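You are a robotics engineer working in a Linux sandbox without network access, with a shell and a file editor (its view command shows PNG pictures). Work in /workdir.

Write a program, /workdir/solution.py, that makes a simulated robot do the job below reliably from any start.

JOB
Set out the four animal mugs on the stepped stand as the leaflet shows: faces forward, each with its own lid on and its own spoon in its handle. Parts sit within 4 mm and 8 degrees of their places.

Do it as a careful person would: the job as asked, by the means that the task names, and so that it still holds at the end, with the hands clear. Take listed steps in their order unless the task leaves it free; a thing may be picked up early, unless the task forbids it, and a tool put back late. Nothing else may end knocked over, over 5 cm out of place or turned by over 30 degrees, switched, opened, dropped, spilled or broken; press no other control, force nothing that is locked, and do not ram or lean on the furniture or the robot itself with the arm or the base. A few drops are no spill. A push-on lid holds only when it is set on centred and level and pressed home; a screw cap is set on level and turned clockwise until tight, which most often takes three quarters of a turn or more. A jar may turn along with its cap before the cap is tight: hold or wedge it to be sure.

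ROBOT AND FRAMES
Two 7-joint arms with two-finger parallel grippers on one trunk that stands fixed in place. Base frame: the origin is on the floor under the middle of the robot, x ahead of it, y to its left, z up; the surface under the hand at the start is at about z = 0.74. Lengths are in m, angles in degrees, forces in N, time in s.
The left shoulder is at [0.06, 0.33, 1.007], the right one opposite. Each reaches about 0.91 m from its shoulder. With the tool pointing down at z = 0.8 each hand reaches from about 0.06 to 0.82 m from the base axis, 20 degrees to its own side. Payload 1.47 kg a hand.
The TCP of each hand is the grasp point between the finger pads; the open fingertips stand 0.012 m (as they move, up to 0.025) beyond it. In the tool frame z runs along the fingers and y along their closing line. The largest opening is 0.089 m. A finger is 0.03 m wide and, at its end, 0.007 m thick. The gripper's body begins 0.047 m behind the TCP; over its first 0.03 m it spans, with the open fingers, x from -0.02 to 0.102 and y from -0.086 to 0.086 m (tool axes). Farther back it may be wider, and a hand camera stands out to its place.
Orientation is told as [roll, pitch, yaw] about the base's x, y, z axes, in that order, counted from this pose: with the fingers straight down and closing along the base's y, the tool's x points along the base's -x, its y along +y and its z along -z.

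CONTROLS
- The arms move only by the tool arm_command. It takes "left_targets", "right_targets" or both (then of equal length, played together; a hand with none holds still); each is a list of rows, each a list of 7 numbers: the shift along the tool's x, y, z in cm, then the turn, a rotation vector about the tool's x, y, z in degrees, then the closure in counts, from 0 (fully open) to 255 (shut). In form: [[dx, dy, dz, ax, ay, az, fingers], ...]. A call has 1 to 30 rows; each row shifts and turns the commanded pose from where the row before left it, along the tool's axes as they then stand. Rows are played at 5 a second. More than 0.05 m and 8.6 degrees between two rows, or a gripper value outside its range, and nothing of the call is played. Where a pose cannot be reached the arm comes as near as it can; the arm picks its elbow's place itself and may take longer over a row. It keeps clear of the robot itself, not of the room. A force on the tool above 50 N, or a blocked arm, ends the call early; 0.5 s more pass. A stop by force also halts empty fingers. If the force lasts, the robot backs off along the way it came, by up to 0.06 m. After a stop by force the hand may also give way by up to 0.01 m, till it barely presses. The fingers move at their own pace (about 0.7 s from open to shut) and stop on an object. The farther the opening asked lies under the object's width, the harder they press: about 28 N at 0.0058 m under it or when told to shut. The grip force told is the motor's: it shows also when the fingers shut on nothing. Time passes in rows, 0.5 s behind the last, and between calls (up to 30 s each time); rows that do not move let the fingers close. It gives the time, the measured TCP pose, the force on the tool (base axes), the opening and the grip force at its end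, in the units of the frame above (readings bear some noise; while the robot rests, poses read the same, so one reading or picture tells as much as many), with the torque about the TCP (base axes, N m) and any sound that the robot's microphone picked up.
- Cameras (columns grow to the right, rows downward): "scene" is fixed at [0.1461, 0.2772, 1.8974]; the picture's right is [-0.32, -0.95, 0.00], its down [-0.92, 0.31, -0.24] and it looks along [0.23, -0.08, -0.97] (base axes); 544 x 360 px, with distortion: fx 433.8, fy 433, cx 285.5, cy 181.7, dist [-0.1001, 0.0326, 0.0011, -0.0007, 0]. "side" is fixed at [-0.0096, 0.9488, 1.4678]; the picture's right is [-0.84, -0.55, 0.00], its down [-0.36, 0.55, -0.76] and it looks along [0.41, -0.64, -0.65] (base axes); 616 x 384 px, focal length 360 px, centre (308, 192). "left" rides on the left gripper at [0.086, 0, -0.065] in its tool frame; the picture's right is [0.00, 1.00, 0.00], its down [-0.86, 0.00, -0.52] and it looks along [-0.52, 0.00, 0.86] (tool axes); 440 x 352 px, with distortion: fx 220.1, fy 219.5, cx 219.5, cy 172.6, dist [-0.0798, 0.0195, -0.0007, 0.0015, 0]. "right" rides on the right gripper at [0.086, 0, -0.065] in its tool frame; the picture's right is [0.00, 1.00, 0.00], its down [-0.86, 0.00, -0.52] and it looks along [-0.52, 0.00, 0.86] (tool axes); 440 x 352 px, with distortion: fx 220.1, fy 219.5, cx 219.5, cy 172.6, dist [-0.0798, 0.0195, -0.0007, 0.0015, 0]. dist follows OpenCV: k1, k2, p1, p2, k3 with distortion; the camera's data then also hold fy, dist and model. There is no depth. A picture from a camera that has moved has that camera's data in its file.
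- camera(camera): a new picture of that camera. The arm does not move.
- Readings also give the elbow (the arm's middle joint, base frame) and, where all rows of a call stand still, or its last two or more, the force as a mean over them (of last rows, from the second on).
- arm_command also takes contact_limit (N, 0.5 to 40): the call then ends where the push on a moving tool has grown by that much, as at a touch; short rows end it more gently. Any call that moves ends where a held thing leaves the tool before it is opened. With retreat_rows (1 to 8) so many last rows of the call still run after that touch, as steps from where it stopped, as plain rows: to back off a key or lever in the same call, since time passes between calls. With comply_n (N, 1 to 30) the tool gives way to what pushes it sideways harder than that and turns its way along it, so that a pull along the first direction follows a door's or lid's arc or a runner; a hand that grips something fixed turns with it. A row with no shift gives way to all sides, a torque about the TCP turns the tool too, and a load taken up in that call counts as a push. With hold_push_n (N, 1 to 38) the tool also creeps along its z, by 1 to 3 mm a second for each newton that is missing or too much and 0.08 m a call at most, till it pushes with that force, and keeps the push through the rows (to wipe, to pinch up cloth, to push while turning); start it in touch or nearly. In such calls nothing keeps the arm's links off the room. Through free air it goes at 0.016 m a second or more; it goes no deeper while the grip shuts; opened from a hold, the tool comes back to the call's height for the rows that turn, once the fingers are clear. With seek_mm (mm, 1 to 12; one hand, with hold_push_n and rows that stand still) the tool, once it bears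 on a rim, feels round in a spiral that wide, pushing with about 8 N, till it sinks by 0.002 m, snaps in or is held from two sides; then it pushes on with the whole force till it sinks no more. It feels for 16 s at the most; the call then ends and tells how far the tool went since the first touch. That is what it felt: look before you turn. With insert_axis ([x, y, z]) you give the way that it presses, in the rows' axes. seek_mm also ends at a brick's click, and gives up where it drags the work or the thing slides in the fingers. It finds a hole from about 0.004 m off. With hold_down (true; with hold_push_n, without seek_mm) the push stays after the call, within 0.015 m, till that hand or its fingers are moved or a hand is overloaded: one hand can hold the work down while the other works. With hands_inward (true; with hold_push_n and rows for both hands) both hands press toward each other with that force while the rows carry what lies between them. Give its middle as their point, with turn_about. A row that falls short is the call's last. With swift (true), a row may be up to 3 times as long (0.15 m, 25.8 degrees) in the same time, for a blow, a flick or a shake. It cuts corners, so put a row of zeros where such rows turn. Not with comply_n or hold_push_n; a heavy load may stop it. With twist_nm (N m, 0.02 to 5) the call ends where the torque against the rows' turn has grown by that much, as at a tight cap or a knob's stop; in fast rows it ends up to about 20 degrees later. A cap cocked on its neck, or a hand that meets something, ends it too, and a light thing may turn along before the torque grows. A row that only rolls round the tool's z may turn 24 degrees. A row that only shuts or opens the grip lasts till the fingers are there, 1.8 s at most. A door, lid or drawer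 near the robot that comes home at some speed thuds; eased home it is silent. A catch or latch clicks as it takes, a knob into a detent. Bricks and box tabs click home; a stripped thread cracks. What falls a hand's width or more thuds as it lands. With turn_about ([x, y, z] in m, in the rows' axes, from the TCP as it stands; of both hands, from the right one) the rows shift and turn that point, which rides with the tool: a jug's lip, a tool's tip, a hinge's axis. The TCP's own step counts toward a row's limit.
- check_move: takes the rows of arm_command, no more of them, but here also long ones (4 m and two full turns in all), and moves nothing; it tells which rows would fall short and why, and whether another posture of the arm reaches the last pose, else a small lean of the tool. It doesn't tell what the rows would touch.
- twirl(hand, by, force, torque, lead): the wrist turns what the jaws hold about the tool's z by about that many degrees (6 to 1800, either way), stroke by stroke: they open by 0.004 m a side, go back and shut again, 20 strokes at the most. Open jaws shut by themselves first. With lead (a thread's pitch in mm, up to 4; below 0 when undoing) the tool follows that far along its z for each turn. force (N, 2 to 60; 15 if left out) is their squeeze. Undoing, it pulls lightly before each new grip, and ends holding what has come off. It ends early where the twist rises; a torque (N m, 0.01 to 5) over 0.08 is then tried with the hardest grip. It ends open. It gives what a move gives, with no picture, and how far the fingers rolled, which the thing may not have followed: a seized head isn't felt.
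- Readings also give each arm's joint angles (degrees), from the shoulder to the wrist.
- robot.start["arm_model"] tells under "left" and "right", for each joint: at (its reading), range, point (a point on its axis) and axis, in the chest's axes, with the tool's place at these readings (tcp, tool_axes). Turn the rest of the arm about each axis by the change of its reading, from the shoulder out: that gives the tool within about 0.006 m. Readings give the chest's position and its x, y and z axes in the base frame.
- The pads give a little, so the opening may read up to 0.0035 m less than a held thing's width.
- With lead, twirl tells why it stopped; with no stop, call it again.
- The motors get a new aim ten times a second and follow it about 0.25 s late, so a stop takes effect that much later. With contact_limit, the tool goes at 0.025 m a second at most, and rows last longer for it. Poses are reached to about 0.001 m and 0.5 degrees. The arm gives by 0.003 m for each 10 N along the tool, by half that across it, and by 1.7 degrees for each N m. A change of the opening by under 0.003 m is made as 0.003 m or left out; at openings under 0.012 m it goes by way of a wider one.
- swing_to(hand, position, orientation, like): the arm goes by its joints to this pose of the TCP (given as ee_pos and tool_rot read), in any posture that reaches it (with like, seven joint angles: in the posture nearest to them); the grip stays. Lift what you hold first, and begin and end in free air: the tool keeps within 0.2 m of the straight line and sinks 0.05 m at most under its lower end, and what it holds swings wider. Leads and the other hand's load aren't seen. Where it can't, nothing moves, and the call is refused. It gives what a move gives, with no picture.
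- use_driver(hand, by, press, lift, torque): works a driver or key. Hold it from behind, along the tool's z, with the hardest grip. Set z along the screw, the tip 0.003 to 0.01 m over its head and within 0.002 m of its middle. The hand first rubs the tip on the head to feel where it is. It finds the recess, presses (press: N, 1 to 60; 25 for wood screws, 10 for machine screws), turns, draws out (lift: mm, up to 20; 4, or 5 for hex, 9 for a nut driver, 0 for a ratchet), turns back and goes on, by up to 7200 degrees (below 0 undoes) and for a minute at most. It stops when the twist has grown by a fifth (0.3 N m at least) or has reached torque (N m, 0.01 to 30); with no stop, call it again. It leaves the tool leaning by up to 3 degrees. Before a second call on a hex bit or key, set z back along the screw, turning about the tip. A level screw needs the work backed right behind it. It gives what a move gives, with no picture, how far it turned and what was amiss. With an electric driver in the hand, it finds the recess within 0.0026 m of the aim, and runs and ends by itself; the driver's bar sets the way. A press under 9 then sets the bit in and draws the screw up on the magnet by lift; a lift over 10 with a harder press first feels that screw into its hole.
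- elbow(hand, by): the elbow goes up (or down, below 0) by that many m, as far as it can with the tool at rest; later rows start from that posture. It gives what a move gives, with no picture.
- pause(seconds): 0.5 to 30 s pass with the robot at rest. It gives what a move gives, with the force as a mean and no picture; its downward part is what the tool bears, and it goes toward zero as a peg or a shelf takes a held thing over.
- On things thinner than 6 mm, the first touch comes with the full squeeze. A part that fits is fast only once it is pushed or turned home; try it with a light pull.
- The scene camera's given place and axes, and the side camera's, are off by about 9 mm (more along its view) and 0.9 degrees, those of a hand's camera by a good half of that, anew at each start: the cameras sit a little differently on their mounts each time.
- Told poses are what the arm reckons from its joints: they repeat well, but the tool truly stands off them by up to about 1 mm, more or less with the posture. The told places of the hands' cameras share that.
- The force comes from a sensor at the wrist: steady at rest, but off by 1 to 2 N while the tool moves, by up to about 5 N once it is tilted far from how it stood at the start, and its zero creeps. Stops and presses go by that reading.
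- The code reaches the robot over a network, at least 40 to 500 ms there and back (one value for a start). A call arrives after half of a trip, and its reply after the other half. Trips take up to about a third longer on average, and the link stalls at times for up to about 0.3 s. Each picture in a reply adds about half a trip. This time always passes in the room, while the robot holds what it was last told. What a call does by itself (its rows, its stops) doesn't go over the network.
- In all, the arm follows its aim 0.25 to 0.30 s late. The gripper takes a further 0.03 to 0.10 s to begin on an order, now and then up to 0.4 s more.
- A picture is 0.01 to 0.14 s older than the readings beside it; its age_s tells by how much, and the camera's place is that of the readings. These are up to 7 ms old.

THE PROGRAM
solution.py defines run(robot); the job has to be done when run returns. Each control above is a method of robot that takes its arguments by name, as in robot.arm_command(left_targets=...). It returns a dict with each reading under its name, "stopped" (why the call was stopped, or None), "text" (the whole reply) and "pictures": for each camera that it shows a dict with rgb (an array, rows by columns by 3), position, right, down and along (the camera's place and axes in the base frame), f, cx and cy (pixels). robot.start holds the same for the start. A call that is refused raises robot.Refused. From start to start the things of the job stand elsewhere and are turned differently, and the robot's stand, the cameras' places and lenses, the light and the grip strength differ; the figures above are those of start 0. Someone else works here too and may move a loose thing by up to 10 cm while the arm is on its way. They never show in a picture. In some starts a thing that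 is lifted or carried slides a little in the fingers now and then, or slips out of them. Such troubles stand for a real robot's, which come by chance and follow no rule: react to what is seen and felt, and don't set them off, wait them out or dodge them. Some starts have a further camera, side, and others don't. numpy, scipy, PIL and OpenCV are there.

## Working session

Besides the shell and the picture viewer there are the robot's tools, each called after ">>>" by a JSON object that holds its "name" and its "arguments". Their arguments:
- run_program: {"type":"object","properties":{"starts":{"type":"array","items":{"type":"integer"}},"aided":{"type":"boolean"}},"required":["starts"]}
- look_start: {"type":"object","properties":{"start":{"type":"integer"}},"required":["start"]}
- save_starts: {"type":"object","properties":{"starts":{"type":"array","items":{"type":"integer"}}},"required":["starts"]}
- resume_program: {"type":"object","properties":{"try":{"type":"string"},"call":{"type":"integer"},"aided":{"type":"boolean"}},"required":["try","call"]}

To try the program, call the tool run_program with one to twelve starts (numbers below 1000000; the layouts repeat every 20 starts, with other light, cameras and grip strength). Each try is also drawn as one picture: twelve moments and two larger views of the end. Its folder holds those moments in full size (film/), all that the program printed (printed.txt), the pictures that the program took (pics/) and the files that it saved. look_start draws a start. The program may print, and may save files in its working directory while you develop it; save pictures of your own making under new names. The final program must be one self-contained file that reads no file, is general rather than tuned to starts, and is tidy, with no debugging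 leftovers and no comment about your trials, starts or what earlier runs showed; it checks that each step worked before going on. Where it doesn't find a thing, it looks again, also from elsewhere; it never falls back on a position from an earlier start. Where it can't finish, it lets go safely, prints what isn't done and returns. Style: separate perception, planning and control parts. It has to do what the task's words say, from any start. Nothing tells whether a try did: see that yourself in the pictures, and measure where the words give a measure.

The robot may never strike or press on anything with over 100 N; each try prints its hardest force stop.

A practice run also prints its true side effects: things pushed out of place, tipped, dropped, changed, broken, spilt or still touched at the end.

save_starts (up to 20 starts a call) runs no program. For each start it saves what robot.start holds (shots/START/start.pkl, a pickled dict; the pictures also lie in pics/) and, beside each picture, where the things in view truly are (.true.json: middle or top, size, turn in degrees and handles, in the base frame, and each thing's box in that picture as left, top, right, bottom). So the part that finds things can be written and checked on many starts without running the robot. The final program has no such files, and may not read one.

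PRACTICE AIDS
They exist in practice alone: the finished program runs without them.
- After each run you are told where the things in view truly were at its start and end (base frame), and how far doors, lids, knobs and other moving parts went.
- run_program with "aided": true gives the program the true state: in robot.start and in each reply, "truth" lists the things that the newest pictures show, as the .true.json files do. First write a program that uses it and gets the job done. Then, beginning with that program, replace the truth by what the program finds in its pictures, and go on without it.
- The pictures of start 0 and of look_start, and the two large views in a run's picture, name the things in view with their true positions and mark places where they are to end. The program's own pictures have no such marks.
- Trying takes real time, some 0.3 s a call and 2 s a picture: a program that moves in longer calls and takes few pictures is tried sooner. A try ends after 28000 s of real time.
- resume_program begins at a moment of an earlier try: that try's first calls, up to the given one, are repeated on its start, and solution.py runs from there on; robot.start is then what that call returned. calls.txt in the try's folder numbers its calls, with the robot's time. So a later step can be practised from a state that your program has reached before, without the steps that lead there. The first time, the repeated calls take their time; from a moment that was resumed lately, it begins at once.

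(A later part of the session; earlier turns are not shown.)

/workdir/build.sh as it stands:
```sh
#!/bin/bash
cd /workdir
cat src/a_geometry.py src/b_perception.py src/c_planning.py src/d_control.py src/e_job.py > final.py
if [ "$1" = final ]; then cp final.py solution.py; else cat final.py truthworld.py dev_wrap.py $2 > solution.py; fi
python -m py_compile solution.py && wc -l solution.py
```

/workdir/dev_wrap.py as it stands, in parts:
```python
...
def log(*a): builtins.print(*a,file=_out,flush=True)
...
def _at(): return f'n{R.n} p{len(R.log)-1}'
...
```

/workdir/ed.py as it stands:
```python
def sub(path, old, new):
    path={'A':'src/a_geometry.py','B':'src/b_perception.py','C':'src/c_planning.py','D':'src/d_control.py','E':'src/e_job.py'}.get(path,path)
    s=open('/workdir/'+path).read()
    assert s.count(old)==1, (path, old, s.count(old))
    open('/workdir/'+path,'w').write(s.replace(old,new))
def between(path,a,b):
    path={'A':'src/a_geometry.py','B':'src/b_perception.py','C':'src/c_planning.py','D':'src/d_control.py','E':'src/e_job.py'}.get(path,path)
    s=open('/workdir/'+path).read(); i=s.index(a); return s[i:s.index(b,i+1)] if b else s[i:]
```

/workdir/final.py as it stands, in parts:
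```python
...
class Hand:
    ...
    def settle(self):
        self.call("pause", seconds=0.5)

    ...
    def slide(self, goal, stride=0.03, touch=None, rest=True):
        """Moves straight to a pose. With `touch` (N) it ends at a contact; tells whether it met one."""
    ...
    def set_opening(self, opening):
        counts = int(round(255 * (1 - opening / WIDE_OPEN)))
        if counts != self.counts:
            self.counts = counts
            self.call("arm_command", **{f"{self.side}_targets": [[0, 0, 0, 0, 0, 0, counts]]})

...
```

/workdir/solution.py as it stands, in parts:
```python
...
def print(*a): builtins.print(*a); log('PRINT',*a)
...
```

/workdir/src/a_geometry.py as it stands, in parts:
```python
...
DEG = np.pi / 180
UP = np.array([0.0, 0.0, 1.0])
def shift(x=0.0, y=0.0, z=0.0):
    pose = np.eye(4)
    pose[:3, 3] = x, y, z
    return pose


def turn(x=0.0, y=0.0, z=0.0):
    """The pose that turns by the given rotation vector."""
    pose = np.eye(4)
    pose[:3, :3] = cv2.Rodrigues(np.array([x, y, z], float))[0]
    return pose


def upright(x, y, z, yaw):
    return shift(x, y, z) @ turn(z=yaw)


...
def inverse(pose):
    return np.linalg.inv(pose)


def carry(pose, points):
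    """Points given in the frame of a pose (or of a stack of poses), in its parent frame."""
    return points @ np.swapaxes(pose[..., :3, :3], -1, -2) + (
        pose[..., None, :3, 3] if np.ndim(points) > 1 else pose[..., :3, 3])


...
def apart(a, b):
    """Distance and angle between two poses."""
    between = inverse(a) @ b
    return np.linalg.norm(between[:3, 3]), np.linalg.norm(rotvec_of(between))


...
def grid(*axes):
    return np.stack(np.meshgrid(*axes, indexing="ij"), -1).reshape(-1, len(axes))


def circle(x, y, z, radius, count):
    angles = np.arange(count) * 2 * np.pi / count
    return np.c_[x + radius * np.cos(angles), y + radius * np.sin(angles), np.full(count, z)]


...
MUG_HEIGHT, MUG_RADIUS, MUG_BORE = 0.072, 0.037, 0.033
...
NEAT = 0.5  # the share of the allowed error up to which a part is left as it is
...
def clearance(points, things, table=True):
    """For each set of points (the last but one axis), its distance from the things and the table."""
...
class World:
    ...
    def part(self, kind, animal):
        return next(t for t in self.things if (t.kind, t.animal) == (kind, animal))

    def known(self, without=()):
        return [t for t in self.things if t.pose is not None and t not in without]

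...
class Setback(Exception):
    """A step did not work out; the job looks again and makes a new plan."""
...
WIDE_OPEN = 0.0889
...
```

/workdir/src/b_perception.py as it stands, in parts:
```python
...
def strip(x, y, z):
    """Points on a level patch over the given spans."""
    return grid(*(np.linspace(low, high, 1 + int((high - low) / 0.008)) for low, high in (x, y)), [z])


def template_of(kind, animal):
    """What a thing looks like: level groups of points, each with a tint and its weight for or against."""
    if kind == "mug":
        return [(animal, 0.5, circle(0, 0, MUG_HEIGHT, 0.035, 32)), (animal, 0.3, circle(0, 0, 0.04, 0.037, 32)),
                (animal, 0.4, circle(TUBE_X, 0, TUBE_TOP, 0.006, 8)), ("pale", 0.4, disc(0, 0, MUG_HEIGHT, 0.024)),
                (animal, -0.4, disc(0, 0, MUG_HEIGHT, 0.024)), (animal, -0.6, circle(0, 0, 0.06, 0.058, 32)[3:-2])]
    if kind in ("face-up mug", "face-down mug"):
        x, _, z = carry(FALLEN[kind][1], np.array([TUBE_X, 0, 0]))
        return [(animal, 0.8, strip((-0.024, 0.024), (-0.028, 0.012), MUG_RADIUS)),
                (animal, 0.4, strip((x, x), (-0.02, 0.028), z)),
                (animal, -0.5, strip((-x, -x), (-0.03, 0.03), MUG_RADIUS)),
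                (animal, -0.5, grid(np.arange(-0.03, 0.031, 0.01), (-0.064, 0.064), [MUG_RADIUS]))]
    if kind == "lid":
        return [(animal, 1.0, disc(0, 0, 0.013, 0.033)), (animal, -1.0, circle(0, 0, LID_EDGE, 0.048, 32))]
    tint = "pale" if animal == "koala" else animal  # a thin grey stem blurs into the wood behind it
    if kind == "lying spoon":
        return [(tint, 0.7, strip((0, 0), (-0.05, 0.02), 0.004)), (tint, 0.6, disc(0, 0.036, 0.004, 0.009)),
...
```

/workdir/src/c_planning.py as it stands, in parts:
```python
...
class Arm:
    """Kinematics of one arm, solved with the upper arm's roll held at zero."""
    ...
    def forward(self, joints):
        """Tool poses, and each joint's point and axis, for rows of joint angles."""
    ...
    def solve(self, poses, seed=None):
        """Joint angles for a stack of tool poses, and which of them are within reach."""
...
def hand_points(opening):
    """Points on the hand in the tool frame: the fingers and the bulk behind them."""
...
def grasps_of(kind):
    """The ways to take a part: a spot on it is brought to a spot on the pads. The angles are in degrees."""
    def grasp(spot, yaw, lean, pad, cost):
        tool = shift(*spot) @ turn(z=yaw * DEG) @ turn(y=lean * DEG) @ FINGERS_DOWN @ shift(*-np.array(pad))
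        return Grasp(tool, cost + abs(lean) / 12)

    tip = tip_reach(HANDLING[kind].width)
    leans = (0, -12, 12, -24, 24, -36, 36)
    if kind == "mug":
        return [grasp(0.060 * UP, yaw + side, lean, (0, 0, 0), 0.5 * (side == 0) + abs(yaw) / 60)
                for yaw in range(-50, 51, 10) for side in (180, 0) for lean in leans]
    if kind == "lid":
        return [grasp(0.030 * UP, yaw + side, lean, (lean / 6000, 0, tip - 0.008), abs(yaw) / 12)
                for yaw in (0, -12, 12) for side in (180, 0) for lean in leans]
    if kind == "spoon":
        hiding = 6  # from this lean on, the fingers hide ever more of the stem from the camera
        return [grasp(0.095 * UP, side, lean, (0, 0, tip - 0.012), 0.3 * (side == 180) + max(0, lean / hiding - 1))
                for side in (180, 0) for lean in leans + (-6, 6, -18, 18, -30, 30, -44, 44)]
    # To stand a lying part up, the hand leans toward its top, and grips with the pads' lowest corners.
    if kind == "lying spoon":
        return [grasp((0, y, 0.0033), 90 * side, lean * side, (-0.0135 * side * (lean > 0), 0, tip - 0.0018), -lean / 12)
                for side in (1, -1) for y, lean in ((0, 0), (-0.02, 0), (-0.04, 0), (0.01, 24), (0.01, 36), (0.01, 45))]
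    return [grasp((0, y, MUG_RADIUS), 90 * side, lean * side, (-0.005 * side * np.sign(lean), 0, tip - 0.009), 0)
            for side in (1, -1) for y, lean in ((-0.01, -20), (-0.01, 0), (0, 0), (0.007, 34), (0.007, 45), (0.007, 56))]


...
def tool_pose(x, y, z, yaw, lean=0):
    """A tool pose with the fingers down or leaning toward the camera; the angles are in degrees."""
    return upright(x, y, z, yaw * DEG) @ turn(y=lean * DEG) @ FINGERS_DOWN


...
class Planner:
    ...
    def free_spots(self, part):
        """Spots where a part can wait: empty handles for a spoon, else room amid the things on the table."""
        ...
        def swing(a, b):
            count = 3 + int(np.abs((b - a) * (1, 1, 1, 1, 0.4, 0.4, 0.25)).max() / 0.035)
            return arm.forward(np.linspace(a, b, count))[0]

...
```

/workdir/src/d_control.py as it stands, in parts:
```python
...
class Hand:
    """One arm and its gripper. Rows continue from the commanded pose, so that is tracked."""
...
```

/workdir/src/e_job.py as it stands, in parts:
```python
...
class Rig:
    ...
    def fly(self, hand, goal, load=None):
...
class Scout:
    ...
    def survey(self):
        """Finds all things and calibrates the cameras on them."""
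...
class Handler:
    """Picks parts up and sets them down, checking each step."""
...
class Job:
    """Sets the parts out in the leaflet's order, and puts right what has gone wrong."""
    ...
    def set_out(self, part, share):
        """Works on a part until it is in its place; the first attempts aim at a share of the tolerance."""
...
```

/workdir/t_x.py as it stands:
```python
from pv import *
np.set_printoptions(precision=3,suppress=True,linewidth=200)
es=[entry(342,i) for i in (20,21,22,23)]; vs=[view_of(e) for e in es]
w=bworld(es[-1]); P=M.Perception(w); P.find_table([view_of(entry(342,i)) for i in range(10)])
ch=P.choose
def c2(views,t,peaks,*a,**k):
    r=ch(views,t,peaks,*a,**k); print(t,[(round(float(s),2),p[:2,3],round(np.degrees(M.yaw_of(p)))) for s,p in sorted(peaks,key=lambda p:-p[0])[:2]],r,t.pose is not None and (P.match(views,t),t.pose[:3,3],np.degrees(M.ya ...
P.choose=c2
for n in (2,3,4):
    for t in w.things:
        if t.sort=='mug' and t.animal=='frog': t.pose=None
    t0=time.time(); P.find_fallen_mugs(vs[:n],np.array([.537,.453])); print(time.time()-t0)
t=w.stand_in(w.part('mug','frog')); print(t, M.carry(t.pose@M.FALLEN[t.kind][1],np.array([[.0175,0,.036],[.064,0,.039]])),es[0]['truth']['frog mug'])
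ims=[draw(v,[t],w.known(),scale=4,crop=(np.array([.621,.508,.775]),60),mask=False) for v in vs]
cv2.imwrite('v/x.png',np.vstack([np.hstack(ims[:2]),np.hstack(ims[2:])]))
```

View /workdir/v/x.png

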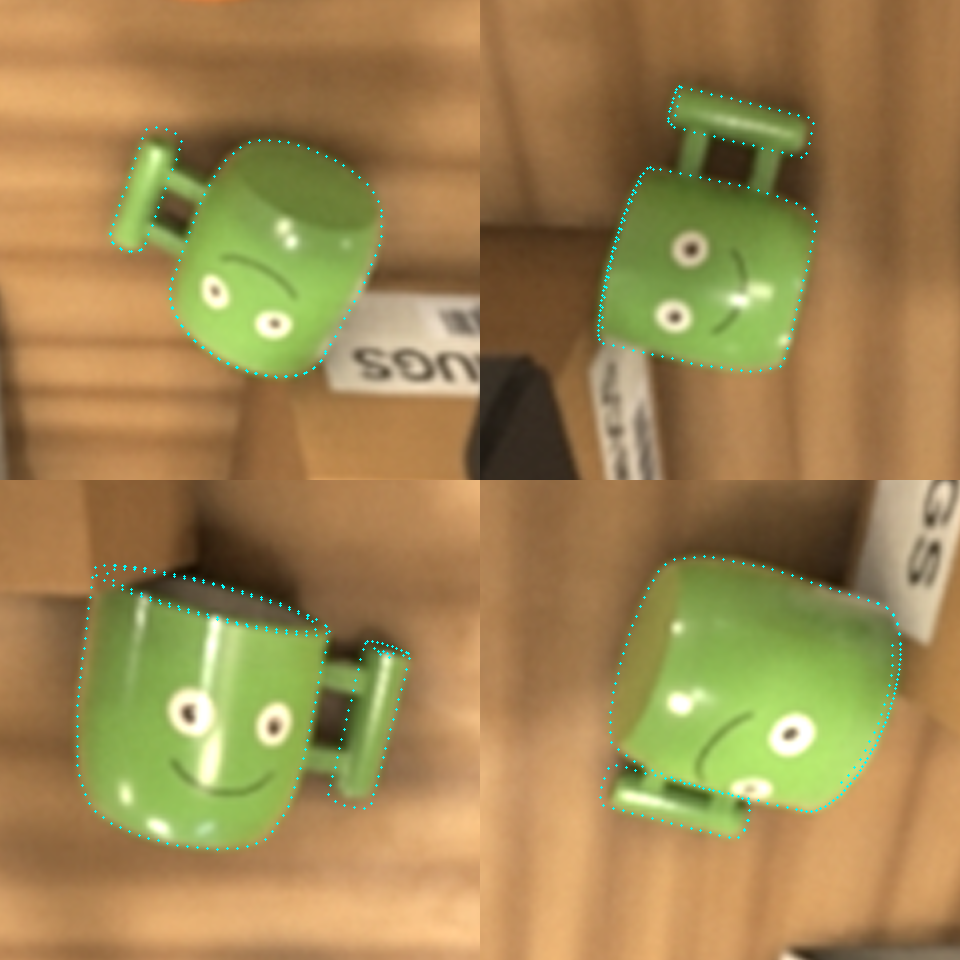

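```bash
cd /workdir && python - <<'E'
from ed import *
sub('B',between('B','        return [(animal, 0.8, strip((-0.024, 0.024)','    if kind == "lid":\n        return [(animal, 1.0'),'''        return [(animal, 0.9, strip((-0.033, 0.033), (-0.033, 0.024), MUG_RADIUS)),
                (animal, 0.4, strip((x, x), (-0.02, 0.028), z)),
                (animal, -0.3, strip((1.4 * x, 1.4 * x), (-0.03, 0.03), z)),
                (animal, -0.5, strip((-0.9 * x, -0.9 * x), (-0.03, 0.03), MUG_RADIUS)),
                (animal, -0.5, grid(np.arange(-0.03, 0.031, 0.01), (-0.06, 0.06), [MUG_RADIUS]))]
''')
E
cat > dev_tip.py <<'E'

# dev test: mugs are let fall on their side once, so that the recovery of a lying mug is exercised
_dropped=set(); _sd=Handler.set_down
def _sd2(self,hand,part,goal):
    if part.kind=='mug' and part not in _dropped:
        _dropped.add(part)
        pose=hand.pose@self.grip; arm=self.planner.arms[hand.side]; opts=[]
        spots=self.planner.free_spots(part); others=self.world.known([part])
        room=clearance(spots[:,None]+circle(0,0,.03,.05,12),others,table=False)-0.1*np.linalg.norm(spots-pose[:3,3],axis=1)
        for spot in spots[np.argsort(-room)[:8]]:
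            for yaw in range(0,360,30):
                for lean in (58,-58):
                    flat=upright(*spot,yaw*DEG)@inverse(self.grip); axis=flat[:3,1]*lean*DEG; c=spot+0.036*UP
                    tool=shift(*(c+0.022*UP))@turn(*axis)@shift(*-c)@flat
                    if arm.solve(np.array([tool,shift(z=.1)@tool]))[1].all():
                        g=min(clearance(carry(tool,hand_points(WIDE_OPEN)),others),0.03)
                        opts.append((g+0.002*np.random.rand(),tool))
            if opts and max(o[0] for o in opts)>0.03: break
        if opts and max(o[0] for o in opts)>0.015:
            tool=max(opts,key=lambda o:o[0])[1]; part.pose=pose
            self.rig.fly(hand,tool,part)
            log('TIP',part,_at())
            hand.set_opening(WIDE_OPEN); hand.settle(); hand.settle()
            hand.slide(hand.aim@shift(z=-0.03)); hand.slide(shift(z=0.07)@hand.aim); hand.set_opening(0)
            raise Setback('tipped')
    return _sd(self,hand,part,goal)
Handler.set_down=_sd2
Job.run=lambda self: (self.scout.survey(),[self.set_out(p,NEAT) for _ in range(2) for p in self.world.parts[:4]])
E
./build.sh dev dev_tip.py; export OMP_NUM_THREADS=1 OPENBLAS_NUM_THREADS=1; python t_x.py | cut -c1-250
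```

```text
2139 solution.py
frog face-up mug [(1.15, array([0.637, 0.521]), -120), (0.95, array([0.609, 0.533]), -40)] 0.6958709716777794 (np.float64(0.4842364092237769), array([0.625, 0.522, 0.74 ]), np.float64(-105.87354992567026))
frog face-down mug [(1.13, array([0.629, 0.525]), 80), (0.94, array([0.653, 0.545]), 30)] 0.6157084798800214 (np.float64(0.3790969321961667), array([0.625, 0.522, 0.74 ]), np.float64(77.54834052979963))
1.8156309127807617
frog face-up mug [(1.14, array([0.629, 0.525]), -110), (0.91, array([0.613, 0.493]), 60)] 0.7082688891569207 (np.float64(0.5016448193475783), array([0.625, 0.522, 0.74 ]), np.float64(-105.57705696077466))
frog face-down mug [(1.13, array([0.625, 0.525]), 80), (0.89, array([0.613, 0.493]), -120)] 0.6295030562011326 (np.float64(0.39627409776656625), array([0.625, 0.522, 0.74 ]), np.float64(77.80682348105297))
2.2803828716278076
frog face-up mug [(1.16, array([0.625, 0.525]), -100), (0.95, array([0.613, 0.493]), 60)] 0.7110212254944958 (np.float64(0.5055511831036944), array([0.625, 0.522, 0.74 ]), np.float64(-105.52256764572223))
frog face-down mug [(1.16, array([0.625, 0.525]), 80), (0.93, array([0.613, 0.493]), -120)] 0.6221846644066423 (np.float64(0.38711375662280617), array([0.626, 0.522, 0.74 ]), np.float64(77.69416905977977))
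2.699915885925293
frog face-up mug [[0.621 0.507 0.769]
 [0.612 0.466 0.748]] {'name': 'frog mug', 'centre': [0.621, 0.508, 0.769], 'size': [0.11, 0.073, 0.072], 'yaw': -106.0, 'tilt': 91, 'foot_top_z': [0.712, 0.827], 'handles': [[0.615, 0.466, 0.748]]}
```

>>> {"name": "run_program", "arguments": {"starts": [342,335], "aided": true}}

```text
start 342: the program ran to its end; ended at 919 s after 545 calls; force stops 0; side effects: none; picture: runs/025_start342/film.png
truly, at the start (base frame, m): stepped mug stand middle [0.377, 0.2, 0.773], turned -92.0 degrees; bunny mug middle [0.307, 0.455, 0.776], turned -7.0 degrees; bunny lid middle [0.403, -0.236, 0.762], turned -95.0 degrees; pink china spoon middle [0.546, -0.092, 0.803], turned -82.0 degrees; frog mug middle [0.455, 0.688, 0.776], turned -66.0 degrees; frog lid middle [0.28, -0.033, 0.758], turned -92.0 degrees; green china spoon middle [0.56, -0.195, 0.803], turned -82.0 degrees; fox mug middle [0.452, 0.469, 0.776], turned -110.0 degrees; fox lid middle [0.39, -0.125, 0.758], turned -117.0 degrees; orange china spoon middle [0.553, -0.144, 0.803], turned -82.0 degrees; koala mug middle [0.301, 0.628, 0.776], turned 108.0 degrees; koala lid middle [0.581, 0.08, 0.758], turned -161.0 degrees; grey china spoon middle [0.539, -0.041, 0.803], turned -82.0 degrees; spoon block middle [0.551, -0.118, 0.758], turned -82.0 degrees
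truly, at the end (base frame, m): stepped mug stand middle [0.377, 0.2, 0.773], turned -92.0 degrees; bunny mug middle [0.44, 0.275, 0.838], turned -92.0 degrees; bunny lid middle [0.403, -0.236, 0.762], turned -95.0 degrees; pink china spoon middle [0.546, -0.092, 0.803], turned -82.0 degrees; frog mug middle [0.435, 0.119, 0.838], turned -92.0 degrees; frog lid middle [0.28, -0.033, 0.758], turned -92.0 degrees; green china spoon middle [0.56, -0.195, 0.803], turned -82.0 degrees; fox mug middle [0.325, 0.279, 0.8], turned -92.0 degrees; fox lid middle [0.39, -0.125, 0.758], turned -117.0 degrees; orange china spoon middle [0.553, -0.144, 0.803], turned -82.0 degrees; koala mug middle [0.32, 0.123, 0.8], turned -92.0 degrees; koala lid middle [0.581, 0.08, 0.758], turned -161.0 degrees; grey china spoon middle [0.539, -0.041, 0.803], turned -82.0 degrees; red glass pane middle [0.355, -0.645, 0.794], turned -90.0 degrees; red glass pane middle [0.355, -0.725, 0.794], turned -90.0 degrees; red glass pane middle [0.355, -0.805, 0.794], turned -90.0 degrees
Not in place: the frog lid (not set out)
Not in place: the bunny lid (not set out)
Not in place: the koala lid (not set out)
Not in place: the fox lid (not set out)
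Not in place: the frog spoon (not set out)
Not in place: the bunny spoon (not set out)
Not in place: the koala spoon (not set out)
Not in place: the fox spoon (not set out)

start 335: the program ran to its end; ended at 737 s after 434 calls; force stops 0; side effects: none; picture: runs/025_start335/film.png
truly, at the start (base frame, m): stepped mug stand middle [0.429, 0.178, 0.773], turned -7.0 degrees; bunny mug middle [0.315, 0.397, 0.776], turned -124.0 degrees; bunny lid middle [0.305, -0.311, 0.762], turned 85.0 degrees; pink china spoon middle [0.473, -0.098, 0.803], turned -88.0 degrees; frog mug middle [0.434, 0.596, 0.776], turned -100.0 degrees; frog lid middle [0.589, -0.133, 0.758], turned 111.0 degrees; green china spoon middle [0.477, -0.202, 0.803], turned -88.0 degrees; fox mug middle [0.506, 0.387, 0.776], turned -175.0 degrees; fox lid middle [0.37, -0.141, 0.758], turned 30.0 degrees; orange china spoon middle [0.475, -0.15, 0.803], turned -88.0 degrees; koala mug middle [0.293, 0.602, 0.776], turned 109.0 degrees; koala lid middle [0.281, -0.02, 0.758], turned 177.0 degrees; grey china spoon middle [0.472, -0.046, 0.803], turned -88.0 degrees; spoon block middle [0.476, -0.124, 0.758], turned -88.0 degrees; mug display leaflet middle [0.711, 0.174, 0.873], turned -92.0 degrees
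truly, at the end (base frame, m): stepped mug stand middle [0.429, 0.178, 0.773], turned -7.0 degrees; bunny mug middle [0.359, 0.247, 0.838], turned -7.0 degrees; bunny lid middle [0.305, -0.311, 0.762], turned 85.0 degrees; pink china spoon middle [0.473, -0.098, 0.803], turned -88.0 degrees; frog mug middle [0.513, 0.229, 0.838], turned -7.0 degrees; frog lid middle [0.589, -0.133, 0.758], turned 111.0 degrees; green china spoon middle [0.477, -0.202, 0.803], turned -88.0 degrees; fox mug middle [0.346, 0.131, 0.8], turned -7.0 degrees; fox lid middle [0.37, -0.141, 0.758], turned 30.0 degrees; orange china spoon middle [0.475, -0.15, 0.803], turned -88.0 degrees; koala mug middle [0.499, 0.114, 0.8], turned -7.0 degrees; koala lid middle [0.281, -0.02, 0.758], turned 177.0 degrees; grey china spoon middle [0.472, -0.046, 0.803], turned -88.0 degrees; red glass pane middle [0.355, -0.695, 0.794], turned -90.0 degrees; red glass pane middle [0.355, -0.775, 0.794], turned -90.0 degrees; teal glass pane middle [0.455, -0.695, 0.794], turned -90.0 degrees
Not in place: the frog lid (not set out)
Not in place: the bunny lid (not set out)
Not in place: the koala lid (not set out)
Not in place: the fox lid (not set out)
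Not in place: the frog spoon (not set out)
Not in place: the bunny spoon (not set out)
Not in place: the koala spoon (not set out)
Not in place: the fox spoon (not set out)
```

```bash
cd /workdir && for s in 342 335; do echo == $s; sed -n '/^survey/,$p' runs/025_start$s/dev.txt | grep -v "measure stand\|find_missing\|PRINT" | grep "TIP\|FAIL\|SETBACK\|choose\|face-\|FIND\|STOP\|placed\|REFUSED" | sed 's/  */ /g; s/togoal//' | cut -c1-150; done
```

```text
== 342
TIP frog mug n85 p19
 SETBACK move n95 p19: the frog mug is not where it was
 n103 p21 measure frog mug FAIL m0.09 d[ 0. 0. -0.] err[-69.5 -50.5 28. 85.7] TILT91
 n103 p21 choose frog mug [0.62, 0.61, 0.59] none
 n103 p21 choose frog face-up mug [1.21, 1.08, 0.76] m0.51
 n103 p21 choose frog face-down mug [1.19, 1.1, 0.78] m0.41
 n103 p21 FIND_AGAIN frog mug NOT FOUND
 n110 p23 measure frog face-up mug ok m0.58 d[ 0.4 -0.8 0.1] dc[-1. -0.2 0.2] dh[-2.3 2.5 0.5] tilt91
frog face-up mug left grasp[-0. 45. 90.] cost7.0 t 207.7
 n115 p24 measure frog face-up mug ok m0.42 d[-0.5 1.1 -0.5] dc[-0.1 -0.9 0.2] dh[-1.7 2.2 0.5] tilt91
 n118 p25 measure frog face-up mug ok m0.50 d[0.4 0.3 1.7] dc[-0.1 -1.7 0.2] dh[-1. 0.3 0.5] tilt91
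 n125 p26 held frog face-up mug m0.50 d[ 0.1 2.2 2.9 1.8 0.1 -0.1]  dc[3.4 1.2 3.4] dh[3.1 0.3 2. ] tilt1
 n129 p27 held frog face-up mug m0.41 d[-0.3 0.4 -2.6 2.1 -1. 0.3]  dc[1. 0.3 2.3] dh[1.8 0.1 1.2] tilt1
 n136 p29 placed frog face-up mug
 n157 p34 placed frog mug [ 0.8 0.3 -0. -0.2]
TIP bunny mug n169 p36
 SETBACK move n179 p36: the bunny mug is not where it was
 n188 p38 measure bunny mug FAIL m0.04 d[-0. 0. 0.] err[-108.2 -16. 28. -35.3] TILT91
 n188 p38 choose bunny mug [0.64, 0.61, 0.6] m0.34
 n188 p38 FIND_AGAIN bunny mug d[ 46. -150.8 24. 0. 0. 2.9] err[-157.8 -165.6 52. -32.4] TILT91
 n191 p39 measure bunny mug FAIL m0.04 d[-0.2 -0.1 -0. ] err[-158. -165.6 52. -32.4] TILT91
 SETBACK move n191 p39: the bunny mug is not where it was
 n199 p41 measure bunny mug FAIL m0.26 d[ 0.7 -0.2 -0. ] err[-157.6 -166.1 52. -32.4] TILT91
 n199 p41 choose bunny mug [0.57, 0.56, 0.53] none
 n199 p41 choose bunny face-up mug [0.69, 0.67, 0.52] m0.53
 n199 p41 choose bunny face-down mug [0.67, 0.66, 0.52] none
 n199 p41 FIND_AGAIN bunny mug NOT FOUND
 n205 p43 measure bunny face-up mug ok m0.66 d[ 5.8 5.2 14.4] dc[-0.4 -0.8 0.2] dh[ 1.6 -2.9 0.5] tilt91
bunny face-up mug left grasp[ 0. 0. 90.] cost3.4 RELAY t 360.4
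 n209 p44 measure bunny face-up mug ok m0.63 d[-0. 1. -0.5] dc[-0.8 -0. 0.2] dh[ 1.3 -2.5 0.5] tilt91
 n212 p45 measure bunny face-up mug ok m0.62 d[0.2 0.8 0.3] dc[-1.1 0.9 0.2] dh[ 0.9 -1.4 0.5] tilt91
 STOP 214 bunny_mug:move/lift stopped in row 6 (left hand): the held thing left the tool; the commanded pose is now the measured one
 SETBACK move n219 p45: the bunny face-up mug is not where it was
 n228 p47 measure bunny face-up mug FAIL m0.13 d[0. 0. 0.] dc[ 16.9 33.9 -13.8] dh[ 12.9 35.6 -51.5] tilt91
 n228 p47 choose bunny mug [0.8, 0.68, 0.55] none
 n228 p47 choose bunny face-up mug [1.07, 0.98, 0.85] m0.57
 n228 p47 choose bunny face-down mug [1.11, 0.92, 0.88] none
 n228 p47 FIND_AGAIN bunny face-up mug d[-31.6 -18.2 -0. 0. -0. -9.1] dc[ -0.9 0.4 -13.8] dh[ -1.8 -3.6 -51.5] tilt91
 n234 p49 measure bunny face-up mug ok m0.56 d[-0.2 -0.7 -0.1] dc[ -0.8 -0.3 -13.8] dh[ -1.6 -4.5 -51.5] tilt91
bunny face-up mug left grasp[ 0. 0. 90.] cost6.0 RELAY t 415.8
 n238 p50 measure bunny face-up mug ok m0.47 d[-0.3 0.7 -0.3] dc[ -1.3 0.1 -13.8] dh[ -2. -4.2 -51.5] tilt91
 STOP 240 bunny_mug:move/reach_for stopped in row 3 (left hand): the force on the tool changed by as much as was asked; the commanded pose now lies on
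 n242 p51 measure bunny face-up mug ok m0.52 d[6.1 2.9 4.5] dc[-2.9 -0. -6.8] dh[ -6. -5.4 -24.5] tilt91
 SETBACK move n244 p51: the fingers did not come around the bunny face-up mug
 n250 p53 measure bunny face-up mug ok m0.58 d[ 0.3 -1. 0.4] dc[-2.3 -0.7 -6.8] dh[ -5.6 -5.8 -24.5] tilt91
bunny face-up mug left grasp[ 0. 0. 90.] cost5.8 RELAY t 443.1
 n254 p54 measure bunny face-up mug ok m0.57 d[-0.1 0.5 0.2] dc[-2.5 -0.2 -6.8] dh[ -5.9 -5.2 -24.5] tilt91
 n257 p55 measure bunny face-up mug ok m0.60 d[7. 1. 0.7] dc[-1.7 0.7 -2.8] dh[ -3.3 -3.8 -10.5] tilt91
 SETBACK move n259 p55: the fingers did not come around the bunny face-up mug
 n265 p57 measure bunny face-up mug ok m0.66 d[ 7.5 -1. -0.2] dc[-0.5 -1. 0.2] dh[ 1. -2.7 0.5] tilt91
bunny face-up mug left grasp[ 0. 34. 90.] cost7.8 RELAY t 470.0
 n269 p58 measure bunny face-up mug ok m0.68 d[-0.3 1. -0.5] dc[-1.1 -0.3 0.2] dh[ 0.5 -2.3 0.5] tilt91
 n272 p59 measure bunny face-up mug ok m0.60 d[0.1 0.4 0.6] dc[-1.3 0.2 0.2] dh[ 0.1 -1.4 0.5] tilt91
 n279 p60 held bunny face-up mug m0.64 d[-0.4 1.7 -0.4 1.9 -1. 0.8]  dc[-1.5 2.2 0.2] dh[-1.6 0.5 0.3] tilt90
 n283 p61 held bunny face-up mug m0.66 d[ 0.1 0.5 0.2 1.7 0.5 -0.1]  dc[-0.7 2.1 0.2] dh[-1.2 0.7 0.2] tilt91
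 n293 p63 measure bunny face-up mug ok m0.62 d[-0.2 -1.2 -1.6] dc[-1. 0.6 0.2] dh[-1.3 -2.6 -0.5] tilt91
 n293 p63 placed bunny face-up mug
TIP koala mug n306 p65
 SETBACK move n316 p65: the koala mug is not where it was
 n326 p67 measure koala mug FAIL m-0.00 d[ 0. 0. -0.] err[-32.6 34.5 0. 129.8]
 n326 p67 choose koala mug [1.02, 0.71, 0.68] m0.64
 n326 p67 FIND_AGAIN koala mug d[ -47.9 -1.8 -0. -0. 0. -129.1] err[-0.5 -1.2 0. 0.7]
 n348 p72 placed koala mug [ 0.3 0. -0. -0.1]
TIP fox mug n361 p74
 SETBACK move n371 p74: the fox mug is not where it was
 n379 p76 measure fox mug FAIL m0.01 d[ 0. -0. 0.] err[-63.1 -29.5 28. 66.7] TILT91
 n379 p76 choose fox mug [0.75, 0.67, 0.64] none
 n379 p76 choose fox face-up mug [1.05, 0.86, 0.73] m0.51
 n379 p76 choose fox face-down mug [1.04, 0.84, 0.71] m0.42
 n379 p76 FIND_AGAIN fox mug NOT FOUND
 n386 p78 measure fox face-up mug ok m0.62 d[ 0.6 -0.8 -0. ] dc[-0.6 -0.7 0.2] dh[-1.3 3.1 0.5] tilt91
fox face-up mug left grasp[-0. 45. 90.] cost6.1 t 666.5
 n391 p79 measure fox face-up mug ok m0.43 d[-0.2 0.6 0.1] dc[-0.4 -1.3 0.2] dh[-1.1 2.3 0.5] tilt91
 n394 p80 measure fox face-up mug ok m0.51 d[-0.1 0.4 -0.3] dc[-0.3 -1.7 0.2] dh[-1. 2.2 0.5] tilt91
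 n400 p81 held fox face-up mug m0.59 d[ 0. -0.2 -1.7 1. 0.7 0.9]  dc[-0.8 -0.3 1.5] dh[-1.5 -0.4 -1.4] tilt1
 n404 p82 held fox face-up mug m0.57 d[-0.7 1.8 0.5 1.9 0.1 1.6]  dc[-0.7 -0.6 2.3] dh[-1.7 -1.4 1.1] tilt1
 n411 p84 placed fox face-up mug
 STOP 421 fox_mug:move/set_down stopped (left hand): the held thing left the tool; the commanded pose is now the measured one
 SETBACK move n426 p86: the fox mug is not where it was
 n434 p88 measure fox mug FAIL m0.02 d[-0. -0. 0.] err[ 42.2 -82.7 28. 65.5] TILT91
 n434 p88 choose fox mug [0.59, 0.54, 0.53] none
 n434 p88 choose fox face-up mug [0.98, 0.93, 0.89] m0.52
 n434 p88 choose fox face-down mug [1.01, 0.94, 0.82] none
 n434 p88 FIND_AGAIN fox mug NOT FOUND
 n441 p90 measure fox face-up mug ok m0.58 d[ 0.2 -0.5 0.2] dc[-0.2 -0.5 0.2] dh[ 1.9 -2.1 0.5] tilt91
fox face-up mug left grasp[ 0. -34. -90.] cost3.3 t 756.2
 n444 p91 measure fox face-up mug ok m0.67 d[ 0.1 -0. 0.3] dc[-0.2 -0.4 0.2] dh[ 1.7 -1.9 0.5] tilt91
 n447 p92 measure fox face-up mug ok m0.67 d[ 0.3 -1.5 2.3] dc[ 0.7 -0.6 0.2] dh[ 1.2 -1.3 0.5] tilt91
 n453 p93 held fox face-up mug m0.70 d[ 0. 0.8 -0.1 0.7 -0.4 -2.3]  dc[-0.8 -0.7 -1. ] dh[-0.3 0.1 -3.6] tilt2
 n457 p94 held fox face-up mug m0.68 d[ 0.2 -0. 0.3 -0.1 0. 0. ]  dc[-0.8 0.2 -0.6] dh[-1.2 0. -3.4] tilt0
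 n466 p96 placed fox face-up mug
 n487 p101 placed fox mug [-0.1 0.7 -0. 0. ]
 n494 p103 measure bunny face-up mug ok m0.63 d[0.2 0. 0. ] dc[-0.8 0.6 0.2] dh[-1.1 -2.6 -0.5] tilt91
bunny face-up mug left grasp[ 0. -34. -90.] cost10.8 t 838.3
 n497 p104 measure bunny face-up mug ok m0.64 d[ 0.1 -0.3 -0.1] dc[-0.8 0.2 0.2] dh[-1.1 -3. -0.5] tilt91
 n500 p105 measure bunny face-up mug ok m0.65 d[ 0.6 -1.5 1.2] dc[-0.3 -1. 0.2] dh[-0.6 -3.4 -0.5] tilt91
 n507 p106 held bunny face-up mug m0.73 d[ 0.8 1.2 -0.4 -0.1 -0.8 -0.9]  dc[-1.1 -0. -0.4] dh[-0.9 -0. -3.1] tilt1
 n511 p107 held bunny face-up mug m0.75 d[ 0.1 0.2 -0.2 0.8 0.1 -0.2]  dc[-1. -0.6 -0.7] dh[-1.1 -0.9 -3.5] tilt0
 n520 p109 placed bunny face-up mug
 n542 p114 placed bunny mug [ 0. 0.9 -0. 0.1]
== 335
TIP frog mug n84 p19
 SETBACK move n94 p19: the frog mug is not where it was
 n103 p21 measure frog mug FAIL m0.02 d[-0. 0. 0.] err[-40.6 1.6 14. 80.2] TILT91
 n103 p21 choose frog mug [0.56, 0.56, 0.55] none
 n103 p21 choose frog face-up mug [1.21, 1.02, 1.02] none
 n103 p21 choose frog face-down mug [1.2, 0.98, 0.92] m0.45
 n103 p21 FIND_AGAIN frog mug NOT FOUND
 n109 p23 measure frog face-down mug ok m0.59 d[-0.2 -1.2 -0.5] dc[ 1. -0.7 -4.8] dh[ 5.4 -3.6 -15.5] tilt91
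frog face-down mug left grasp[ 0. -34. -90.] cost3.1 t 205.9
 n112 p24 measure frog face-down mug ok m0.59 d[0.2 0.4 0.3] dc[ 1.2 -0.4 -4.8] dh[ 5.6 -3.5 -15.5] tilt91
 n115 p25 measure frog face-down mug ok m0.58 d[ 0.1 -0.2 -1. ] dc[ 1.3 -0.3 -4.8] dh[ 5.7 -2.6 -15.5] tilt91
 n122 p26 held frog face-down mug m0.50 d[-0. 0.2 0.6 -0.6 -0.1 0.7]  dc[-0.3 2.6 0.3] dh[-0.9 12.7 -3.4] tilt1
 n126 p27 held frog face-down mug m0.46 d[-0.2 -0.2 0.3 0.1 0. -0.1]  dc[-0.1 2.7 -0.2] dh[-1.6 12.9 -3.1] tilt0
 n134 p29 placed frog face-down mug
 n155 p34 placed frog mug [-0.2 0.1 -0. -0.2]
TIP bunny mug n166 p36
 SETBACK move n176 p36: the bunny mug is not where it was
 n185 p38 measure bunny mug FAIL m0.05 d[ 0. -0. 0.] err[ 40. -32.9 28. -52.4] TILT91
 n185 p38 choose bunny mug [0.63, 0.61, 0.58] none
 n185 p38 choose bunny face-up mug [1.25, 1.01, 0.89] m0.64
 n185 p38 choose bunny face-down mug [1.24, 1.01, 0.92] m0.48
 n185 p38 FIND_AGAIN bunny mug NOT FOUND
 n193 p40 measure bunny face-up mug ok m0.66 d[ 0.2 -0.5 0.1] dc[-0.7 -1.3 0.2] dh[-3.7 -1.9 0.5] tilt91
bunny face-up mug left grasp[ 0. -34. -90.] cost2.8 t 344.6
 n196 p41 measure bunny face-up mug ok m0.66 d[ 0.2 -0.1 0.2] dc[-0.7 -1.5 0.2] dh[-3.6 -2. 0.5] tilt91
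 n199 p42 measure bunny face-up mug ok m0.56 d[ 0.6 -2.1 2.3] dc[-1.8 -2.5 0.2] dh[-3.3 -2.3 0.5] tilt91
 n205 p43 held bunny face-up mug m0.73 d[-0.8 2. 0.1 0.5 0.2 -2.4]  dc[-0.1 -0.8 -0.3] dh[-0. -1.3 -3. ] tilt2
 n209 p44 held bunny face-up mug m0.73 d[ 0.2 0.2 0. 0.2 0.1 -0. ]  dc[ 0.1 -0.5 -0.3] dh[ 0.5 -0.4 -3.1] tilt0
 n218 p46 placed bunny face-up mug
 n238 p51 placed bunny mug [-0.2 0.7 0. -0.1]
TIP koala mug n251 p53
 SETBACK move n261 p53: the koala mug is not where it was
 n270 p55 measure koala mug FAIL m0.05 d[ 0. 0. -0.] err[ -43.4 9.5 1. -143. ] TILT91
 n270 p55 choose koala mug [0.96, 0.91, 0.81] none
 n270 p55 choose koala face-up mug [1.23, 0.95, 0.88] m0.44
 n270 p55 choose koala face-down mug [1.22, 0.99, 0.92] m0.50
 n270 p55 FIND_AGAIN koala mug NOT FOUND
 n276 p57 measure koala face-down mug ok m0.50 d[ 0.5 -1. -0.4] dc[ 0.1 1.3 -6.8] dh[ 4.4 4.5 -27.5] tilt91
koala face-down mug left grasp[ 0. -34. -90.] cost2.8 t 481.1
 n279 p58 measure koala face-down mug ok m0.46 d[-0.1 -0.4 0. ] dc[ 0.4 1.1 -6.8] dh[ 4.8 4.2 -27.5] tilt91
 n282 p59 measure koala face-down mug ok m0.43 d[-8.2 -2.1 1.9] dc[ 2.5 -0.5 -3.8] dh[ 8.1 1.1 -12.5] tilt91
 SETBACK move n284 p59: the fingers did not come around the koala face-down mug
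 n291 p61 measure koala face-down mug ok m0.40 d[-7.6 5.4 -1.5] dc[0.2 1.7 0.2] dh[2.9 0.7 0.5] tilt91
koala face-down mug left grasp[ 0. -34. -90.] cost3.3 t 505.6
 n294 p62 measure koala face-down mug ok m0.55 d[-2.6 -0.9 -0.8] dc[-0.1 -1. 0.2] dh[ 2. -1.7 0.5] tilt91
 n297 p63 measure koala face-down mug ok m0.62 d[-0.6 -1.7 -0.5] dc[ 1.1 -2.1 0.2] dh[ 3. -2.7 0.5] tilt91
 n304 p64 held koala face-down mug m0.67 d[ 0.9 1.3 -0.6 1. 0.2 0.5]  dc[-1. -1.4 -0.7] dh[-0.4 -1.3 -2.9] tilt0
 n308 p65 held koala face-down mug m0.64 d[-0.3 0.1 0.1 0.4 -0.1 0.1]  dc[-0.2 -1.6 -0.3] dh[-0.8 -1.6 -3.1] tilt0
 n316 p67 placed koala face-down mug
 n341 p73 placed koala mug [-0.4 -0.7 -0. 0.1]
TIP fox mug n356 p75
 SETBACK move n366 p75: the fox mug is not where it was
 n376 p77 measure fox mug FAIL m0.03 d[-0. 0. 0.] err[-59.4 -59.2 28. 164.2] TILT91
 n376 p77 choose fox mug [0.61, 0.6, 0.59] none
 n376 p77 choose fox face-up mug [0.93, 0.85, 0.73] m0.55
 n376 p77 choose fox face-down mug [0.9, 0.85, 0.77] none
 n376 p77 FIND_AGAIN fox mug NOT FOUND
 n383 p79 measure fox face-up mug ok m0.58 d[ 0.2 -0.5 0.3] dc[ 0.2 -0.8 0.2] dh[ 1. -3.2 0.5] tilt91
fox face-up mug left grasp[ 0. -34. -90.] cost2.8 t 652.9
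 n386 p80 measure fox face-up mug ok m0.67 d[ 0. -0.1 0.2] dc[ 0.2 -0.8 0.2] dh[ 1. -3.1 0.5] tilt91
 n389 p81 measure fox face-up mug ok m0.66 d[ 0.3 -1.2 1.8] dc[ 0.8 -1.4 0.2] dh[ 1. -2.5 0.5] tilt91
 n395 p82 held fox face-up mug m0.75 d[ 0.4 1.4 -0.7 0.4 0.4 -2.1]  dc[-1.2 -1.6 -0.5] dh[-1.3 -1. -3.7] tilt2
 n399 p83 held fox face-up mug m0.72 d[ 0. 0.2 0.3 0.3 0. -0. ]  dc[-1. -0.7 -0.3] dh[-1.3 -0.9 -3.3] tilt0
 n408 p85 placed fox face-up mug
 n431 p90 placed fox mug [ 0.1 -0.9 -0. -0.1]
```

```bash
cd /workdir && cat src/a_geometry.py src/b_perception.py src/c_planning.py src/d_control.py > solution.py && cat >> solution.py <<'E'

def run(robot):
    chest=np.array(robot.start["chest position"]); arm=Arm(robot.start["arm_model"]["left"],chest); hand=Hand(robot,"left")
    goal=tool_pose(0.45,0.3,1.1,60); q=arm.solve(goal[None])[0][0]; hand.swing(goal,q); hand.settle()
    t=hand.reply['t']; hand.settle(); print('pause',hand.reply['t']-t)
    for d in (-3,6,-10,15,-25,40,-40):
        q2=q.copy(); q2[0]+=d*DEG; g=arm.forward(q2[None])[0][0]; t=hand.reply['t']; dist=apart(g,hand.aim)[0]
        hand.swing(g,q2); print(d,round(dist,3),round(hand.reply['t']-t,2),round(apart(g,hand.pose)[0],4)); q=q2; hand.settle()
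    for d in (40,-40):
        q2=q.copy(); q2[0]+=d*DEG; q2[6]+=d*DEG*2; t=hand.reply['t']
        for p in arm.forward(np.linspace(q,q2,5)[1:])[0]: hand.slide(p,stride=0.025,rest=False)
        hand.settle(); print('rows',round(hand.reply['t']-t,2),np.degrees(hand.joints-q2).round(1)); q=q2
E
```

```text
(no output)
```

>>> {"name": "run_program", "arguments": {"starts": [342], "aided": true}}

```text
start 342: the program ran to its end; ended at 38 s after 27 calls; force stops 0; side effects: none; picture: runs/026_start342/film.png
truly, at the start (base frame, m): stepped mug stand middle [0.377, 0.2, 0.773], turned -92.0 degrees; bunny mug middle [0.307, 0.455, 0.776], turned -7.0 degrees; bunny lid middle [0.403, -0.236, 0.762], turned -95.0 degrees; pink china spoon middle [0.546, -0.092, 0.803], turned -82.0 degrees; frog mug middle [0.455, 0.688, 0.776], turned -66.0 degrees; frog lid middle [0.28, -0.033, 0.758], turned -92.0 degrees; green china spoon middle [0.56, -0.195, 0.803], turned -82.0 degrees; fox mug middle [0.452, 0.469, 0.776], turned -110.0 degrees; fox lid middle [0.39, -0.125, 0.758], turned -117.0 degrees; orange china spoon middle [0.553, -0.144, 0.803], turned -82.0 degrees; koala mug middle [0.301, 0.628, 0.776], turned 108.0 degrees; koala lid middle [0.581, 0.08, 0.758], turned -161.0 degrees; grey china spoon middle [0.539, -0.041, 0.803], turned -82.0 degrees; spoon block middle [0.551, -0.118, 0.758], turned -82.0 degrees
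truly, at the end (base frame, m): stepped mug stand middle [0.377, 0.2, 0.773], turned -92.0 degrees; bunny mug middle [0.307, 0.455, 0.776], turned -7.0 degrees; bunny lid middle [0.403, -0.236, 0.762], turned -95.0 degrees; pink china spoon middle [0.546, -0.092, 0.803], turned -82.0 degrees; frog mug middle [0.455, 0.688, 0.776], turned -66.0 degrees; frog lid middle [0.28, -0.033, 0.758], turned -92.0 degrees; green china spoon middle [0.56, -0.195, 0.803], turned -82.0 degrees; fox mug middle [0.452, 0.469, 0.776], turned -110.0 degrees; fox lid middle [0.39, -0.125, 0.758], turned -117.0 degrees; orange china spoon middle [0.553, -0.144, 0.803], turned -82.0 degrees; koala mug middle [0.301, 0.628, 0.776], turned 108.0 degrees; koala lid middle [0.581, 0.08, 0.758], turned -161.0 degrees; grey china spoon middle [0.539, -0.041, 0.803], turned -82.0 degrees; spoon block middle [0.551, -0.118, 0.758], turned -82.0 degrees
pause 1.2000000000000002
-3 0.02 1.0 0.0001
6 0.041 1.1 0.0003
-10 0.068 1.1 0.0002
15 0.102 2.0 0.0009
-25 0.169 1.4 0.0023
40 0.267 1.9 0.0007
-40 0.267 2.4 0.001
rows 7.3 [-29.8  -2.2  24.5   0.1   7.5   0.5  -7.1]
rows 7.3 [ 2.  -0.1 -1.7  0.1 -0.4 -0.1  0.7]
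```

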